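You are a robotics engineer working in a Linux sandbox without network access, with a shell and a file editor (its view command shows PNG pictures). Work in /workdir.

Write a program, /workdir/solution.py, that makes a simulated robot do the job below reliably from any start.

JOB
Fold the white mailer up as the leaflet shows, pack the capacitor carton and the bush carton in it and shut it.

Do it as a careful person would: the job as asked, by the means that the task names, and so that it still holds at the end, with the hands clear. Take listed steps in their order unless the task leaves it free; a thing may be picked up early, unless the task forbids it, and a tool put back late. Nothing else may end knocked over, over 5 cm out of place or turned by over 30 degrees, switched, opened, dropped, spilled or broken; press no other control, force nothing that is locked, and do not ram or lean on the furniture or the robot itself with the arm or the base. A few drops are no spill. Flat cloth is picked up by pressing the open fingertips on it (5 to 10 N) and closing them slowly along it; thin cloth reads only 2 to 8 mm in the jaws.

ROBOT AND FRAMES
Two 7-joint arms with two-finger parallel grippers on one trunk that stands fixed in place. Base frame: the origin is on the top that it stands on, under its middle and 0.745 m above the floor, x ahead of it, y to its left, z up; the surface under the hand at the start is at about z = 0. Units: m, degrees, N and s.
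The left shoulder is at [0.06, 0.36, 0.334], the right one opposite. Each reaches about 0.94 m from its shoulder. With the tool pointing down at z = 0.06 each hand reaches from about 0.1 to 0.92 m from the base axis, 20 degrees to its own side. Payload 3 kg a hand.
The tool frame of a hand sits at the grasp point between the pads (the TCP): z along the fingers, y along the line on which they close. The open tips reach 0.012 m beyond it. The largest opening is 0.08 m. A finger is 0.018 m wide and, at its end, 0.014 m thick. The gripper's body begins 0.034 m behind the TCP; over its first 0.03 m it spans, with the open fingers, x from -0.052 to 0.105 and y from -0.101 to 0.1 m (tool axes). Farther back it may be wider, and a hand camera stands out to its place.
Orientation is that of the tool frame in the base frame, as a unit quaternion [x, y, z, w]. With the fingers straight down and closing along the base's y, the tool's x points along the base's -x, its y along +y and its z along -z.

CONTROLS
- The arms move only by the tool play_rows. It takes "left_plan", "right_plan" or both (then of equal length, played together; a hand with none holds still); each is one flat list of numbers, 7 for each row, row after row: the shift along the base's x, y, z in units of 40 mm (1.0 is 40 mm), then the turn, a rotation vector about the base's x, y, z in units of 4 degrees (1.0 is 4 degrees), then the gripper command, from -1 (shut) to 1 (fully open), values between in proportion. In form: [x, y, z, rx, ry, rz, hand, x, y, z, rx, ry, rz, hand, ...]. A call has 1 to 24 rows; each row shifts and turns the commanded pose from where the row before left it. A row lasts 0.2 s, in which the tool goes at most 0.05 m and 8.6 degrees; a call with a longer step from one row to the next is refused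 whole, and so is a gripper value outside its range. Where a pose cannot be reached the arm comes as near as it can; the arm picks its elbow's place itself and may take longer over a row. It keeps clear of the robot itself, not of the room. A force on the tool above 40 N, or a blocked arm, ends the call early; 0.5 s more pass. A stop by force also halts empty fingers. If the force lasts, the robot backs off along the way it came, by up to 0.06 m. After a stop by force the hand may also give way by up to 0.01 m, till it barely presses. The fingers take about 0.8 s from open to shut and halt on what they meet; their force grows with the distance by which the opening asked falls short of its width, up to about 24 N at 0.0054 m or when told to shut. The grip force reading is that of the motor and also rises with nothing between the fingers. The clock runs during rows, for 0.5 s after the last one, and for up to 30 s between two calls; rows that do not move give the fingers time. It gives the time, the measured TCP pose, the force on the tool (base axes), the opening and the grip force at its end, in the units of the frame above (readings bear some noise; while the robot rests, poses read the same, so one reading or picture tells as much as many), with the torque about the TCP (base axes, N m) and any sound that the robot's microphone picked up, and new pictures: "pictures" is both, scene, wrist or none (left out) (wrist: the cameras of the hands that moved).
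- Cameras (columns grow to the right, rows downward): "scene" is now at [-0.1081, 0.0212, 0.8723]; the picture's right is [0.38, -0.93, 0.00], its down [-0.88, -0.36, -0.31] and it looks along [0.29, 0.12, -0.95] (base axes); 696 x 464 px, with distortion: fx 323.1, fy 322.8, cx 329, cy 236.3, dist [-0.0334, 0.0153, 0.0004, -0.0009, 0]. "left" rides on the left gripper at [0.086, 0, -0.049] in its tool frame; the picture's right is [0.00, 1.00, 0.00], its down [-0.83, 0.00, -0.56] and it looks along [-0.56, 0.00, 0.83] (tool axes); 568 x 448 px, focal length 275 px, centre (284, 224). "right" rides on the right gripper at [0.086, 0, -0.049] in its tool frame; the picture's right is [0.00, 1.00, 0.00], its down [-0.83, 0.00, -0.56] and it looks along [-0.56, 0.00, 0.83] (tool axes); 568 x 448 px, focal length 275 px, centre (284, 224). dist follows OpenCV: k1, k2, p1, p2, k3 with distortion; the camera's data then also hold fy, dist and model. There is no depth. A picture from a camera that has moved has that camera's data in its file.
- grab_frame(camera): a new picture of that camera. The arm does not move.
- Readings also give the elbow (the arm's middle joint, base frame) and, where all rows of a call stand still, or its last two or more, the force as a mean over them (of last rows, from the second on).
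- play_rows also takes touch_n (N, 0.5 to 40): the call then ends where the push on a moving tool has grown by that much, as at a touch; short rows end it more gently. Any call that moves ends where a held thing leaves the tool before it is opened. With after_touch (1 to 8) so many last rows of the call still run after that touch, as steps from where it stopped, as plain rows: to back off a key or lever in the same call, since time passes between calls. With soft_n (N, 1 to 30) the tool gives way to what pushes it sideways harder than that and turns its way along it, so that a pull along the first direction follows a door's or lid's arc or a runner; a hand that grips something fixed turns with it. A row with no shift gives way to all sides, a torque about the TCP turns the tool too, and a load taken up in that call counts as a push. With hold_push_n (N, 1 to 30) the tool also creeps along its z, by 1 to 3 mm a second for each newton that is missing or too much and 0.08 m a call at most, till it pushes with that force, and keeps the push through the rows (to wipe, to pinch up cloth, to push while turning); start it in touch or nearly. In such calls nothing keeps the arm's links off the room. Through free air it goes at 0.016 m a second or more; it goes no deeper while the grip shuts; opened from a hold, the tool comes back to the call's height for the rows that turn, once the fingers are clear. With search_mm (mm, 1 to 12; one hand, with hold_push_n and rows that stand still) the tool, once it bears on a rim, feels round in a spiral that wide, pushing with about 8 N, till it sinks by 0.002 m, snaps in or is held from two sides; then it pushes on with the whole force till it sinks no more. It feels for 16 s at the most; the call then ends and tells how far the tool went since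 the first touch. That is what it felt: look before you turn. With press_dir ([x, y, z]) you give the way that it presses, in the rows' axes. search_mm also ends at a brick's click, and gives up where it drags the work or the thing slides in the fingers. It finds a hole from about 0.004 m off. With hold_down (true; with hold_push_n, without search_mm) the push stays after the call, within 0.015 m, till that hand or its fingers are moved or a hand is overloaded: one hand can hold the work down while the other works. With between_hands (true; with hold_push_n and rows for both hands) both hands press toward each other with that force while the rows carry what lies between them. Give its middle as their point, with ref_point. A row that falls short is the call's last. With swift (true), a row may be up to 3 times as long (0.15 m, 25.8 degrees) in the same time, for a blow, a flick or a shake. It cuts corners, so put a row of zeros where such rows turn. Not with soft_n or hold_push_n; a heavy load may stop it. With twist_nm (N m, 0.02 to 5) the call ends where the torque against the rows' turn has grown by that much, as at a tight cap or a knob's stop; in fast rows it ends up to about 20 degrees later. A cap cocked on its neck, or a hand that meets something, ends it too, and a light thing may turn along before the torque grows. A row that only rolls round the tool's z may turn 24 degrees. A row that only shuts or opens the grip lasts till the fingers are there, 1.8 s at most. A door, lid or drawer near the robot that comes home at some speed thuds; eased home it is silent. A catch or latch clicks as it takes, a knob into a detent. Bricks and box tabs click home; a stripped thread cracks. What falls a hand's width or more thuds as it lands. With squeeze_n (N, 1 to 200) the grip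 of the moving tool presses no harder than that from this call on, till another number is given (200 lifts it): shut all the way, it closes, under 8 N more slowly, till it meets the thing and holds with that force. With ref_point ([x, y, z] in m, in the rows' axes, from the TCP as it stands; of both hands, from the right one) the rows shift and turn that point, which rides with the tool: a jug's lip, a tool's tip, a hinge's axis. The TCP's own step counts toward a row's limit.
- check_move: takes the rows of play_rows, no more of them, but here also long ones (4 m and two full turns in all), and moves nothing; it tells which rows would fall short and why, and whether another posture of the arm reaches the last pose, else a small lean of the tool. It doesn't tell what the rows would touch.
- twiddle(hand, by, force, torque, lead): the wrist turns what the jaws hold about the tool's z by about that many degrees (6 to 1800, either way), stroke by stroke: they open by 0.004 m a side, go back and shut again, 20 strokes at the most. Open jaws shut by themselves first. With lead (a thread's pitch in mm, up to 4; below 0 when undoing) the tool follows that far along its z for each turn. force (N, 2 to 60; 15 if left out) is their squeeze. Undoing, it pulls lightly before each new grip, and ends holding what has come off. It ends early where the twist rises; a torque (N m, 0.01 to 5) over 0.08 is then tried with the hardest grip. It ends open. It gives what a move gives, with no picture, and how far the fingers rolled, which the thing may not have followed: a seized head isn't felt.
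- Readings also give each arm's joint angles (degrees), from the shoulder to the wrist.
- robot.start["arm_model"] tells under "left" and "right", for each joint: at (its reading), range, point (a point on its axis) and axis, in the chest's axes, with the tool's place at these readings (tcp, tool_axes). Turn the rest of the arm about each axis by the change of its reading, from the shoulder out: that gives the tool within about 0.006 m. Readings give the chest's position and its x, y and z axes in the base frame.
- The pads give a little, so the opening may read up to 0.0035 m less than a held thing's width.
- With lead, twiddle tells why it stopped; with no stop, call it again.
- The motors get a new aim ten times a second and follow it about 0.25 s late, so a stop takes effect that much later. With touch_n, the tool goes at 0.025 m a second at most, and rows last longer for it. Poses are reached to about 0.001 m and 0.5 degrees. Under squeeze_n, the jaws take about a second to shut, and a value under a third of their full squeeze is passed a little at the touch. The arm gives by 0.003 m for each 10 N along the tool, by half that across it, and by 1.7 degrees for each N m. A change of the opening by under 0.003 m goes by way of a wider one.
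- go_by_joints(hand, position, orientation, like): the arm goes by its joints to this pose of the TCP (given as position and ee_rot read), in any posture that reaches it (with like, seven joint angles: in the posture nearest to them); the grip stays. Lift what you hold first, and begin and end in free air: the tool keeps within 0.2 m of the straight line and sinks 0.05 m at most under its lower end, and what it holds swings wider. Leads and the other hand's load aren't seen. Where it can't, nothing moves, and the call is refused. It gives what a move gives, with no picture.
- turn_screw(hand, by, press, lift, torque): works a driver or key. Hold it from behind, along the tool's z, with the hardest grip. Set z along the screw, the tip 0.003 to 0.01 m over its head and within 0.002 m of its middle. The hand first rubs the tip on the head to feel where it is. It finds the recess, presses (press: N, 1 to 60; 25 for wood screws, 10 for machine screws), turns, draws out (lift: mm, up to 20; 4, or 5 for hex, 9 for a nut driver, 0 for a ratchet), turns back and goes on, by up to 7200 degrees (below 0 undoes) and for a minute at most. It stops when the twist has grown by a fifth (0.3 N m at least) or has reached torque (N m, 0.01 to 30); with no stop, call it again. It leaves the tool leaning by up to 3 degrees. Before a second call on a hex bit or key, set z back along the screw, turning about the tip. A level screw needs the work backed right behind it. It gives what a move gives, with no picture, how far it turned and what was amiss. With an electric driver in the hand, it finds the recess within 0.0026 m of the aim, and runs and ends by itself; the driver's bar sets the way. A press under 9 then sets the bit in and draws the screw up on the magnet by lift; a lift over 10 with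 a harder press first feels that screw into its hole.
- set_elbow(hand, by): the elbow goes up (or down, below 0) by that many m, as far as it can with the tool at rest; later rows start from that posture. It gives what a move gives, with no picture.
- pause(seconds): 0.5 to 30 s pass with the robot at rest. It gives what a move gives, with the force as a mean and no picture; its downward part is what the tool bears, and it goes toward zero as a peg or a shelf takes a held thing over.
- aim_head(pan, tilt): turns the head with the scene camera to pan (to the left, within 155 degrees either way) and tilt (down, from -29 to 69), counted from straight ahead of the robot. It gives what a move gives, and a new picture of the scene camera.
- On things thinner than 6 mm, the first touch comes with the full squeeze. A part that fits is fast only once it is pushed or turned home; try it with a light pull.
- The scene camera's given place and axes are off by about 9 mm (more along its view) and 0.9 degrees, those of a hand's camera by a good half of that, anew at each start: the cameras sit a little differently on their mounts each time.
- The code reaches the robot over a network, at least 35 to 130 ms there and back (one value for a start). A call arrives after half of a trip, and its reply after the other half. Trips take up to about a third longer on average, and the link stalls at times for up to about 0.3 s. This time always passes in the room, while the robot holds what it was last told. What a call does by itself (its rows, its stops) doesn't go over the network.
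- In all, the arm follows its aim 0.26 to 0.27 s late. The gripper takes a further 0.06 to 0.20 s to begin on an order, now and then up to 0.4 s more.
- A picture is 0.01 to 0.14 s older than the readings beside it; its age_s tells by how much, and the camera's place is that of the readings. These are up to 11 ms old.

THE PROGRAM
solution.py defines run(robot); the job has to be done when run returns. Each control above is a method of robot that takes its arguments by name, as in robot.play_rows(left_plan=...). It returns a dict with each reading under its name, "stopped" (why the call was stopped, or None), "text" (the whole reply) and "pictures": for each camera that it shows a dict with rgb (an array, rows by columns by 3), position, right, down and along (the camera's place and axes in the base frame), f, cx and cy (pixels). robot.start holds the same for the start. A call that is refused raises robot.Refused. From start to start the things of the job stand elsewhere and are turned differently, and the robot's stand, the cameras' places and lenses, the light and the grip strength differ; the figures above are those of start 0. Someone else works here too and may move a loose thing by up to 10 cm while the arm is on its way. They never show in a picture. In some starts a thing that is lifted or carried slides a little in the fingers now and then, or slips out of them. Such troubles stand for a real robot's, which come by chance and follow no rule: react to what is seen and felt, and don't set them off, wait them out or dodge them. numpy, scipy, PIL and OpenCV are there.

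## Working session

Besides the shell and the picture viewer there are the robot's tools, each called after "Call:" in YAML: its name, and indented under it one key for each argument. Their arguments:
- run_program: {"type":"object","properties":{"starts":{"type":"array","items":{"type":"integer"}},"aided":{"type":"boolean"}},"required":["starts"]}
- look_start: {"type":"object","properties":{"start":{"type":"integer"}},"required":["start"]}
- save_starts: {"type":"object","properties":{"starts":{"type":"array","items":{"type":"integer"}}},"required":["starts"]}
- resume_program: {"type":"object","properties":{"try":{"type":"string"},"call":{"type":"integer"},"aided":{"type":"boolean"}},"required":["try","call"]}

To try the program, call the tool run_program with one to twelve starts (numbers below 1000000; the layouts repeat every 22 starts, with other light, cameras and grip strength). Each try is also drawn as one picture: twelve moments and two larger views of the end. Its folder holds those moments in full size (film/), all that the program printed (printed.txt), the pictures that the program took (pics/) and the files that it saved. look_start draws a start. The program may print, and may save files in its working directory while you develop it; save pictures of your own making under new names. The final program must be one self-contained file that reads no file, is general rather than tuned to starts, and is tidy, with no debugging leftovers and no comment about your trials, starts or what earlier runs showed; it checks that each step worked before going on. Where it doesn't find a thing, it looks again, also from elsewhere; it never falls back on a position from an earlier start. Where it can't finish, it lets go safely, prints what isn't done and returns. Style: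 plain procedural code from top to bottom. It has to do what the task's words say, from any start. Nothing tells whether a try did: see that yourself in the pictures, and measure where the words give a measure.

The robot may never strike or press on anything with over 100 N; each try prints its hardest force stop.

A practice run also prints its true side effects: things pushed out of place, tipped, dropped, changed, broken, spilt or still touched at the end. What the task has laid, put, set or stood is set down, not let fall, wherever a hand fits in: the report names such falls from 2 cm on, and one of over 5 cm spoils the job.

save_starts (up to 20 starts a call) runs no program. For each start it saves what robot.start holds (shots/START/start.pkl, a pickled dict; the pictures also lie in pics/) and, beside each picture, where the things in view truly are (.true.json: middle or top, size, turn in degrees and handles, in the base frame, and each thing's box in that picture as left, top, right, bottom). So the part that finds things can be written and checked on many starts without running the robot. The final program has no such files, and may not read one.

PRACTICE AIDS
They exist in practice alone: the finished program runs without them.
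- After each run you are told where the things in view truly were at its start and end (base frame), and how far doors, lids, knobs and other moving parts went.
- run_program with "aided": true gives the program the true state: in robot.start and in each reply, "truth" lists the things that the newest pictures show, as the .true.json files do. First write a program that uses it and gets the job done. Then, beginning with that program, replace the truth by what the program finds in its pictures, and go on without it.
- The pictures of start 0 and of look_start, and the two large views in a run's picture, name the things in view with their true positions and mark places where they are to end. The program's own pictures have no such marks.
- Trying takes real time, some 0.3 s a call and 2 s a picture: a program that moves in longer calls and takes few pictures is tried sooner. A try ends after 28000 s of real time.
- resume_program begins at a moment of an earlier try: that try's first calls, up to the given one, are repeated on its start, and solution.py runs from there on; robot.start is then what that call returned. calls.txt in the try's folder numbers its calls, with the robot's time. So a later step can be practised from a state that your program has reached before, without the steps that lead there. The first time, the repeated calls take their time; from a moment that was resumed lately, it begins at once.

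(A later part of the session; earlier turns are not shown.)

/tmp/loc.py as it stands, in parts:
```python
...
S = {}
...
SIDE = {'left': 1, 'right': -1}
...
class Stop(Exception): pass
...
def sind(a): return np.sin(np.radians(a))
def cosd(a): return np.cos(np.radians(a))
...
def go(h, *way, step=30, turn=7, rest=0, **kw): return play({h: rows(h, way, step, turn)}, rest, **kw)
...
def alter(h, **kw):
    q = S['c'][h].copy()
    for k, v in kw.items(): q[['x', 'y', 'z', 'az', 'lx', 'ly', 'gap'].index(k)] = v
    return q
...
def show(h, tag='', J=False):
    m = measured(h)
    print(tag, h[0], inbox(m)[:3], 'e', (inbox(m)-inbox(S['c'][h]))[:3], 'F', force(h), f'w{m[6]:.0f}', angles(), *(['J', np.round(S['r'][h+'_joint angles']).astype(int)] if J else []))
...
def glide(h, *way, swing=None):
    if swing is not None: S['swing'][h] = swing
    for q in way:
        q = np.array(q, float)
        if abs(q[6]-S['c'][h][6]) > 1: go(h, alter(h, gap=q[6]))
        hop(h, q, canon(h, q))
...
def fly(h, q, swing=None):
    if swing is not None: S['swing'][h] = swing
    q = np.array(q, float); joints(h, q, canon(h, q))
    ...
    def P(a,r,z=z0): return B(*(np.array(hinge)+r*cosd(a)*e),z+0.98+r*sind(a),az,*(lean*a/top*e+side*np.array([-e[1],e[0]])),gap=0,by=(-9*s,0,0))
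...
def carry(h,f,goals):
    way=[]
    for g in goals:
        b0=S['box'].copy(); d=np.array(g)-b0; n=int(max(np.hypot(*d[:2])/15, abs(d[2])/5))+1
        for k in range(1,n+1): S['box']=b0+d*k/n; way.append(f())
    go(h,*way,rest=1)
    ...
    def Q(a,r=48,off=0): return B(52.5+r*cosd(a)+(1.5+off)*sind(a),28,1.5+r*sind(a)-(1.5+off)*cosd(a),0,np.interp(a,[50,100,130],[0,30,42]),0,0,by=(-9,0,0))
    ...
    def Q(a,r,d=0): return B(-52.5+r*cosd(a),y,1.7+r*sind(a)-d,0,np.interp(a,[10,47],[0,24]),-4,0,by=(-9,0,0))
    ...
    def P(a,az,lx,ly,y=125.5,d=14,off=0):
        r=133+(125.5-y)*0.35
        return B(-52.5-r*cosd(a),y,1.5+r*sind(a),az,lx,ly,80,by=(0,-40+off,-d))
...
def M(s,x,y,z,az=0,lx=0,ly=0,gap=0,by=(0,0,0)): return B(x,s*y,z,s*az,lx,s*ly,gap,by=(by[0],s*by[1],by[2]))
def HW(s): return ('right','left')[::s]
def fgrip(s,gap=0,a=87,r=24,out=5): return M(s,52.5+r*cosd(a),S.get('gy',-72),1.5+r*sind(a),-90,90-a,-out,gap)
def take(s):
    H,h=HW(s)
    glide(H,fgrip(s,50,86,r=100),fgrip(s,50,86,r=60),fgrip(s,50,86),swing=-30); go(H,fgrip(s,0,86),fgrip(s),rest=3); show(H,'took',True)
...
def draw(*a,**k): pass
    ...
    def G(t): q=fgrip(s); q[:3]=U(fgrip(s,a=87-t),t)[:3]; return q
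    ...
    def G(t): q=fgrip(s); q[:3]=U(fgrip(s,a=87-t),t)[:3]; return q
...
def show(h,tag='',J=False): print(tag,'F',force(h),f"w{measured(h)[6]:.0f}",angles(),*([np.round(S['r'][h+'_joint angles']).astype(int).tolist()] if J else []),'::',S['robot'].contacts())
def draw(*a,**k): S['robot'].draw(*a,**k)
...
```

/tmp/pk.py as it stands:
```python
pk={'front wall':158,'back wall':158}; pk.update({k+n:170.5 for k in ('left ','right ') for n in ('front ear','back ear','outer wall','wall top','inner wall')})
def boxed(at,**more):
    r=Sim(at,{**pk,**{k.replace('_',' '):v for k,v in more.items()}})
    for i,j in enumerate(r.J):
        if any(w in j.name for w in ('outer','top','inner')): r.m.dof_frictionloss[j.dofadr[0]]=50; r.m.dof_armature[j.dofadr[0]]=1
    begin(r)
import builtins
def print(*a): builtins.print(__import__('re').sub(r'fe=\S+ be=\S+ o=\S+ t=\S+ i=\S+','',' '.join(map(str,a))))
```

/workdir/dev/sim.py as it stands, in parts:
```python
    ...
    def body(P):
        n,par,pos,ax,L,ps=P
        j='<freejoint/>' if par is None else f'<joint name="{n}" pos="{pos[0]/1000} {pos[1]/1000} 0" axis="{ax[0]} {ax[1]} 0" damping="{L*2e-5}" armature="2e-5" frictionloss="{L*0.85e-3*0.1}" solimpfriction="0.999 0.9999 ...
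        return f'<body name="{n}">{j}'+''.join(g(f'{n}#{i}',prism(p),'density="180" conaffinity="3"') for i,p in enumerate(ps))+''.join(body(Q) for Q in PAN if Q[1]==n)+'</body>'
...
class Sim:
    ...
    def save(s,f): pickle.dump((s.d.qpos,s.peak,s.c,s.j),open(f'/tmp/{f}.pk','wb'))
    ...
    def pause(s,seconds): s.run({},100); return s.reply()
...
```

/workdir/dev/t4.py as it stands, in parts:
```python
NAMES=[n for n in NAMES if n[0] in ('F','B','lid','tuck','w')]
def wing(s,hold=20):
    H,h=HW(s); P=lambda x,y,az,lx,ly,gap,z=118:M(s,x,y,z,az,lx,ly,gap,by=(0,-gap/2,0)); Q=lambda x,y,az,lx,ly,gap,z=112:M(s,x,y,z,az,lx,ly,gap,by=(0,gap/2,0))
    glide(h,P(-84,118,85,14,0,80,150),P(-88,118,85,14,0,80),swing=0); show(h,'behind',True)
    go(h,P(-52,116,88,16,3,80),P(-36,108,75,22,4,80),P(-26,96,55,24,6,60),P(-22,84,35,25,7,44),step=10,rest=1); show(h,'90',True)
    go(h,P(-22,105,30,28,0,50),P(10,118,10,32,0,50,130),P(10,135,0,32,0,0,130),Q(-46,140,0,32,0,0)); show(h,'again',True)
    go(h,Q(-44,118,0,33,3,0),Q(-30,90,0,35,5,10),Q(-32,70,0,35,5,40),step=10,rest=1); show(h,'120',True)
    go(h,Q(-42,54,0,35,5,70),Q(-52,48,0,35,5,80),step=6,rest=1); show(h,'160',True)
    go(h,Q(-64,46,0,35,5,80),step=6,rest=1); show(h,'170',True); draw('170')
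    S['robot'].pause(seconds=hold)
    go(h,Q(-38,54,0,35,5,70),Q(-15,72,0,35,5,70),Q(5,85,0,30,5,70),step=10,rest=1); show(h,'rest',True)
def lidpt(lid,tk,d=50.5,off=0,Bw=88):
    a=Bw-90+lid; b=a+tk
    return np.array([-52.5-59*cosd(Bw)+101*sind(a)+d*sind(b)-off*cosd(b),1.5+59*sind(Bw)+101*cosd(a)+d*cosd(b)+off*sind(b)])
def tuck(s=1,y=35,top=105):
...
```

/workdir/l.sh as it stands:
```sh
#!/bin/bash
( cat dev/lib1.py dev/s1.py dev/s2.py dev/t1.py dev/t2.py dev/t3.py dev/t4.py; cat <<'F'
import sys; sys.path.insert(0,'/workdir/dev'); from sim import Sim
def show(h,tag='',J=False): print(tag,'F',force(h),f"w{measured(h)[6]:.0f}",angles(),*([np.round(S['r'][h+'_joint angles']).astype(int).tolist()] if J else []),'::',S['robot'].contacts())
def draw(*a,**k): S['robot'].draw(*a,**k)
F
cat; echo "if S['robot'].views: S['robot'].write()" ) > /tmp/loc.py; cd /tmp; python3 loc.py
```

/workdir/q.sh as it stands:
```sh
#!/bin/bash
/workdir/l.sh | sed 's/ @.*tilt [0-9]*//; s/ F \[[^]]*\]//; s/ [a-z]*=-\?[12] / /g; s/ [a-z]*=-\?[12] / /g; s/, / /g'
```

View /tmp/v.png

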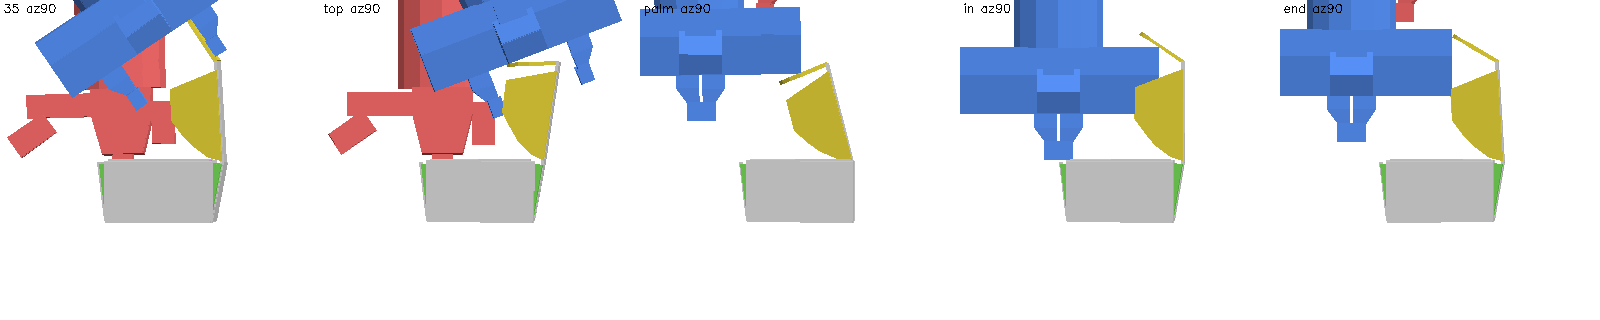

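```bash
cd /workdir && cat >> dev/t4.py <<'E'
def enter(s):
    H,h=HW(s); G=lambda y,r,g=36:M(s,52.5+r*cosd(86),-y,1.5+r*sind(86),-90,4,-5,g)
    glide(H,G(135,68),swing=-30); go(H,G(64,68),step=10,rest=1); show(H,'swept',True); go(H,G(64,24),step=10); go(H,fgrip(s),rest=3); show(H,'took',True)
def leave(s):
    H,h=HW(s); go(H,fgrip(s,30),rest=1); go(H,fgrip(s,30,r=70))
def shut(h='left',y=0):
    s=SIDE[h]; A=lambda a,lean,dz=0:M(s,*np.insert(lidpt(a,0,0)+[0,2+dz],1,y),90,lean,0,80,by=(0,-10,-46))
    R=lambda x,z,gap,lean=6:M(s,x,y,z,90,lean,0,gap,by=(0,-gap/2,0))
    glide(h,A(-4,-8,85),swing=0); go(h,A(-4,-8,35)); go(h,A(0,-10,15),A(8,-10),step=6,rest=1); show(h,8,True)
    go(h,A(15,-8),A(25,-4),step=8,rest=1); show(h,25); draw('25',((90,0),)); go(h,A(35,3),A(45,8),step=8,rest=1); show(h,45)
    go(h,R(-5,97,80),R(11,100,80),R(11,100,62),step=8,rest=1); show(h,60); draw('60',((90,0),))
    for x,z in ((2,94),(-6,89),(-13,84),(-13,78),(-14,73)): go(h,R(x,z,62),step=4,rest=1); show(h,(x,z))
    draw('in',((90,0),))
    go(h,R(-14,73,80,3),R(-5,74,80,3),R(20,80,80,3),step=5); show(h,'out'); go(h,R(25,61,80,4),step=3,rest=1); show(h,'home',True); go(h,R(25,100,80)); show(h,'end'); draw('end',((90,0),))
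E
sed -i "/Q(-64,46/d; s/def wing(s,hold=20)/def wing(s,hold=3)/" dev/t4.py
( cat /tmp/pk.py; cat <<'E'
boxed((235,25,0),left_lid_wing=168); m=S['robot'].m; m.body_mass[m.body('white mailer').id]+=0.06; S['gy']=-64
fly('left',[260,200,130,100,0,0,80]); take(-1); fly('right',M(-1,60,135,100,90,4,0,80)); enter(1); leave(-1); glide('left',M(1,10,135,130,85,10,0,80),swing=0); carry('right',lambda:fgrip(1),[(240,-55,0)])
wing(1); go('left',M(1,10,85,200,30,25,0,80)); tuck(); leave(1); go('right',alter('right',y=S['c']['right'][1]-70)); show('right','left'); fly('right',[300,-500,200,-100,0,0,80]); S['robot'].save('tk'); shut()
E
) | ./q.sh
```

```text
took w3 F=87 B=83 w=88 [14 17 25 162 -26 3 -26] ::  !Lj4:182 !Lpole:0 !L-SHORT:23 !~l:9 !Lshirt:1
swept w36 F=87 B=80 w=130 [-9 15 54 157 -23 15 -24] :: R.body/-wing:1.2 !~r:4
took w3 F=87 B=80 lid=-4 w=138 [13 22 30 154 -38 8 -11] :: R.body/-wing:1.7 !Rleaf:9
behind w80 F=86 B=80 lid=-4 w=136 [96 -9 -35 164 15 30 -47] :: R.body/-wing:1.7 !Lshirt:2 !Lpole:0 !~l:4 !Lj4:174
90 w45 F=87 B=91 lid=3 w=73 w=172 [97 3 -40 151 41 43 -122] :: L.fin-/+wing:1.4 R.body/-wing:2.3 back/-walltop:0.3 back/+walltop:0.3 !gap14L.bodyR.wrist
again w-0 F=87 B=80 lid=-5 w=37 w=137 [93 -5 -42 159 29 49 -152] :: R.body/-wing:2.1 back/-walltop:0.2 back/+walltop:0.2 !gap15L.bodyR.wrist !Lpole:-1
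120 w40 F=87 B=80 lid=-4 w=118 w=137 [95 5 -41 150 43 54 -162] :: R.body/-wing:1.2
160 w80 F=86 B=79 lid=-9 w=148 w=124 [96 3 -40 153 45 52 -160] :: R.body/-wing:1.2
rest w70 F=86 B=79 lid=-9 w=84 w=124 [93 2 -45 153 36 49 -162] :: R.body/-wing:1.6 !Lpole:9
over w80 F=86 B=79 lid=-14 w=84 w=109 [88 -4 -22 149 29 49 -46] :: L.tip-/tuckflap:2.4 R.body/-wing:1.8 !gap21L.bodyR.wrist !~l:3
fwd w80 F=86 B=79 lid=-13 w=84 w=109 [85 2 -26 143 28 53 -52] :: L.tip-/tuckflap:0.9 R.body/-wing:2.1 !gap26L.blockR.wrist
35 w80 F=86 B=79 lid=-13 w=84 w=109 [82 8 -26 139 36 60 -60] :: R.body/-wing:2.1 !gap20L.blockR.wrist
off w80 F=86 B=79 lid=-17 tuck=-4 w=84 w=100 [87 -12 -12 156 -4 36 -12] :: L.tip-/tuckflap:1.6 R.body/-wing:2.1 !gap20L.blockR.wrist !Lpost:-1
105 w80 F=86 B=79 lid=-18 w=84 w=99 [87 2 -19 150 31 41 -48] :: L.body/tuckflap:3.2 L.tip-/lid:2.4 L.tip-/tuckflap:2.1 !Lpost:-2
rest w80 F=86 B=79 lid=-14 w=84 w=99 [86 -16 -15 154 -6 42 -14] :: L.body/tuckflap:2.9 L.tip-/lid:2.1 R.body/-wing:2.3
left w30 F=80 B=79 w=84 w=99 :: L.tip-/tuckflap:1.0 R.body/-wing:2.2 R.body/-walltop:2.5 !Rj4:174
8 w80 F=80 B=79 tuck=103 w=84 w=99 [58 4 12 150 -25 25 2] :: L.body/tuckflap:23.7 L.fin-/tuckflap:2.9 L.tip-/tuckflap:9.2 !Rj4:175 !Lpost:-5 !~l:1
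25 w80 F=80 B=79 tuck=109 w=84 w=99 :: L.body/tuckflap:4.2
45 w80 F=80 B=79 tuck=118 w=84 w=99 :: L.body/tuckflap:6.5
60 w62 F=80 B=79 tuck=108 w=84 w=99 :: L.body/tuckflap:5.6
(2 94) w62 F=80 B=79 tuck=117 w=84 w=99 :: L.body/tuckflap:3.2
(-6 89) w62 F=80 B=79 tuck=124 w=84 w=98 :: L.body/tuckflap:3.3
(-13 84) w62 F=80 B=79 tuck=128 w=84 w=98 :: L.body/tuckflap:3.2
(-13 78) w62 F=80 B=79 lid=-3 tuck=70 w=84 w=98 :: L.body/tuckflap:2.9
(-14 73) w62 F=80 B=79 lid=-5 tuck=68 w=84 w=98 :: L.body/tuckflap:0.6
out w80 F=80 B=79 tuck=68 w=84 w=98 :: L.body/tuckflap:0.5
home w80 F=80 B=79 tuck=68 w=84 w=98 [47 20 11 139 -1 24 -32] :: 
end w80 F=80 B=79 tuck=68 w=84 w=98 :: 
```

```bash
cd /workdir && cat >> dev/t4.py <<'E'
def fgrip(s,gap=0,a=87,r=24,out=None): return M(s,52.5+r*cosd(a),S.get('gy',-72),1.5+r*sind(a),-90,90-a,-(S.get('out',5) if out is None else out),gap)
def wing(s,hold=3):
    H,h=HW(s); P=lambda x,y,az,lx,ly,gap,z=118:M(s,x,y,z,az,lx,ly,gap,by=(0,-gap/2,0)); Q=lambda x,y,az,lx,ly,gap,z=112:M(s,x,y,z,az,lx,ly,gap,by=(0,gap/2,0))
    glide(h,P(-84,118,85,14,0,80,150),P(-88,118,85,14,0,80),swing=0); show(h,'behind',True)
    go(h,P(-52,116,88,16,3,80),P(-36,108,82,20,5,80),P(-26,96,72,22,8,60),P(-22,85,62,22,10,50),step=10,rest=1); show(h,'90',True)
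    go(h,P(-22,108,55,26,4,50),P(10,125,25,32,0,50,130),P(5,138,0,32,0,0,130),Q(-46,140,0,32,0,0)); show(h,'again',True)
    go(h,Q(-44,118,0,33,3,0),Q(-30,90,-5,33,8,30),Q(-32,70,-5,33,12,60),step=10,rest=1); show(h,'120',True)
    go(h,Q(-42,54,-5,33,14,80),Q(-52,48,-5,33,14,80),step=6,rest=1); show(h,'160',True)
    S['robot'].pause(seconds=hold)
    go(h,Q(-38,56,-5,33,14,80),Q(-20,80,-5,33,10,80),Q(-5,100,0,30,5,80),step=10,rest=1); show(h,'rest',True)
E
( cat /tmp/pk.py; cat <<'E'
boxed((240,-65,0),left_lid_wing=168); m=S['robot'].m; m.body_mass[m.body('white mailer').id]+=0.06; S['gy']=-40; S['out']=0
fly('right',[300,-110,130,-90,0,0,80]); take(1); fly('left',M(1,10,135,130,85,10,0,80))
wing(1); go('left',M(1,10,105,200,30,25,0,80)); tuck(y=48); leave(1);  show('right','left'); fly('right',[300,-500,200,-100,0,0,80]); S['robot'].save('tk'); shut()
E
) | ./q.sh
```

```text
took w3 F=87 B=83 w=88 [18 15 22 161 -25 8 -26] ::  !~r:8
behind w80 F=87 B=83 w=88 [102 -8 -40 163 15 30 -46] ::  !~l:1
90 w50 F=87 B=89 lid=-3 tuck=-4 w=91 w=88 [103 3 -46 152 45 39 -99] :: L.fin-/+wing:1.1 R.bulge/tuckflap:3.4 !gap18L.bodyR.block
again w-0 F=87 B=87 w=50 w=88 [99 -3 -46 158 31 49 -152] :: L.body/R.wrist:1.7 R.bulge/tuckflap:3.4 !gap-0L.bodyR.wrist !Lpole:7
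120 w60 F=87 B=80 w=116 w=88 [99 4 -45 154 51 49 -175] :: L.fin+/+wing:2.1 R.bulge/tuckflap:1.0 !gap17L.bodyR.wrist
160 w80 F=87 B=80 lid=-6 w=150 w=88 [101 4 -43 155 58 47 -177] ::  !gap16L.bodyR.wrist
rest w80 F=87 B=80 w=86 w=88 [97 -1 -49 156 35 48 -160] ::  !gap16L.bodyR.wrist
over w80 F=87 B=80 w=86 w=88 [87 -4 -21 150 29 49 -46] :: L.body/R.wrist:4.2 !gap-0L.bodyR.wrist !~l:3
fwd w80 F=86 B=87 lid=6 tuck=20 w=86 w=88 [84 2 -25 143 28 52 -52] :: L.block/R.wrist:2.0 L.fin-/tuckflap:10.4 L.tip-/tuckflap:13.5 R.bulge/tuckflap:26.4 !gap-0L.blockR.wrist
35 w81 F=86 B=87 lid=8 tuck=27 w=86 w=88 [81 8 -26 139 36 60 -60] :: L.block/R.wrist:6.5 L.body/tuckflap:10.4 L.fin-/tuckflap:1.2 L.tip-/tuckflap:6.2 R.bulge/tuckflap:5.7 !gap-0L.blockR.wrist
off w81 F=87 B=86 lid=5 tuck=22 w=86 w=88 [85 -13 -11 157 -4 36 -12] :: L.block/R.wrist:5.7 L.body/tuckflap:10.0 L.fin+/tuckflap:7.8 L.fin-/tuckflap:1.9 L.tip-/tuckflap:6.2 R.bulge/tuckflap:13.7 !gap-0L.blockR.wrist !Lpost:0
105 w80 F=87 B=84 lid=5 tuck=103 w=86 w=88 [86 1 -19 150 31 41 -48] :: L.body/tuckflap:3.6 L.fin+/tuckflap:4.7 R.bulge/tuckflap:12.6 !Lpost:-1 !gap13L.bodyR.wrist
rest w80 F=87 B=89 tuck=58 w=86 w=88 [85 -16 -14 154 -6 42 -14] :: L.body/tuckflap:1.2 !gap13L.bodyR.wrist
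left w30 F=87 B=85 tuck=51 w=86 w=88 :: R.body/tuckflap:0.6 !gap-8L.blockR.bulge
8 w80 F=87 B=91 lid=4 tuck=74 w=86 w=88 [56 5 14 148 -25 26 3] :: L.body/tuckflap:0.9 back/-walltop:0.2 back/+walltop:0.2 !Rj4:175 !Lpost:-4
25 w80 F=87 B=91 lid=19 tuck=66 w=86 w=88 :: L.body/tuckflap:2.5 back/-walltop:0.4 back/+walltop:0.4
45 w80 F=87 B=91 lid=41 tuck=57 w=88 w=88 :: L.body/tuckflap:2.6 L.tip-/lid:1.7 back/-walltop:0.3 back/+walltop:0.3 +inner/+wing:1.0
60 w68 F=87 B=91 lid=29 tuck=67 w=86 w=88 :: L.body/tuckflap:4.9 L.fin+/tuckflap:8.9 L.tip-/lid:8.6 back/-walltop:0.7 back/+walltop:0.7 +inner/+wing:0.5
(2 94) w69 F=87 B=81 lid=40 tuck=67 w=87 w=88 :: L.body/tuckflap:8.5 L.fin+/tuckflap:9.2 L.tip-/lid:12.7 back/-walltop:0.5 back/+walltop:0.5 +inner/+wing:0.7
(-6 89) w72 F=87 B=80 lid=59 tuck=61 w=88 w=88 :: L.body/tuckflap:2.4 L.fin+/tuckflap:8.0 L.tip-/lid:15.1 +inner/+wing:0.6
(-13 84) w71 F=91 B=78 lid=61 tuck=64 w=88 w=88 :: L.body/tuckflap:1.8 L.fin+/tuckflap:8.6 L.tip-/lid:14.4 front/-walltop:0.2 front/+walltop:0.2 +inner/+wing:0.4
(-13 78) w72 F=91 B=78 lid=62 tuck=63 w=88 w=88 :: L.body/tuckflap:5.1 L.fin+/tuckflap:8.6 L.tip-/lid:15.0 front/-walltop:0.3 front/+walltop:0.3 +inner/+wing:0.2
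(-14 73) w73 F=91 B=77 lid=62 tuck=63 w=88 w=88 :: L.body/tuckflap:8.6 L.fin+/tuckflap:9.2 L.tip-/lid:15.1 front/-walltop:0.2 front/+walltop:0.2 +inner/+wing:0.2
out w85 F=80 B=91 lid=45 tuck=48 w=88 w=88 :: L.body/tuckflap:8.6 L.fin+/tuckflap:12.6 L.tip-/lid:23.3 back/-walltop:1.4 back/+walltop:1.4 +inner/+wing:0.5
home w81 F=80 B=80 lid=96 tuck=-36 w=88 w=88 [45 21 13 137 -3 25 -30] :: L.body/tuckflap:0.7 L.fin+/tuckflap:23.1 L.tip-/lid:29.0 back/-walltop:1.5 back/+walltop:1.5 +inner/+wing:0.5
end w80 F=80 B=87 lid=56 tuck=47 w=88 w=88 :: L.fin+/tuckflap:2.4 L.tip-/lid:4.6 +inner/+wing:0.5
```

```bash
cd /workdir; ls; ls dev; wc -l dev/*.py
```

```text
b.sh
dev
k.sh
l.sh
pics
q.sh
runs
shots
solution.py
start0
kin.py
layouts.py
lib0.py
lib1.py
m084.py
mont.py
post.py
s1.py
s2.py
s3.py
sim.py
t1.py
t2.py
t3.py
t4.py
vis.py
   29 dev/kin.py
   28 dev/layouts.py
   87 dev/lib0.py
  197 dev/lib1.py
   13 dev/m084.py
   11 dev/mont.py
   17 dev/post.py
   10 dev/s1.py
   51 dev/s2.py
   29 dev/s3.py
  141 dev/sim.py
   38 dev/t1.py
   19 dev/t2.py
  130 dev/t3.py
   57 dev/t4.py
   27 dev/vis.py
  884 total
```

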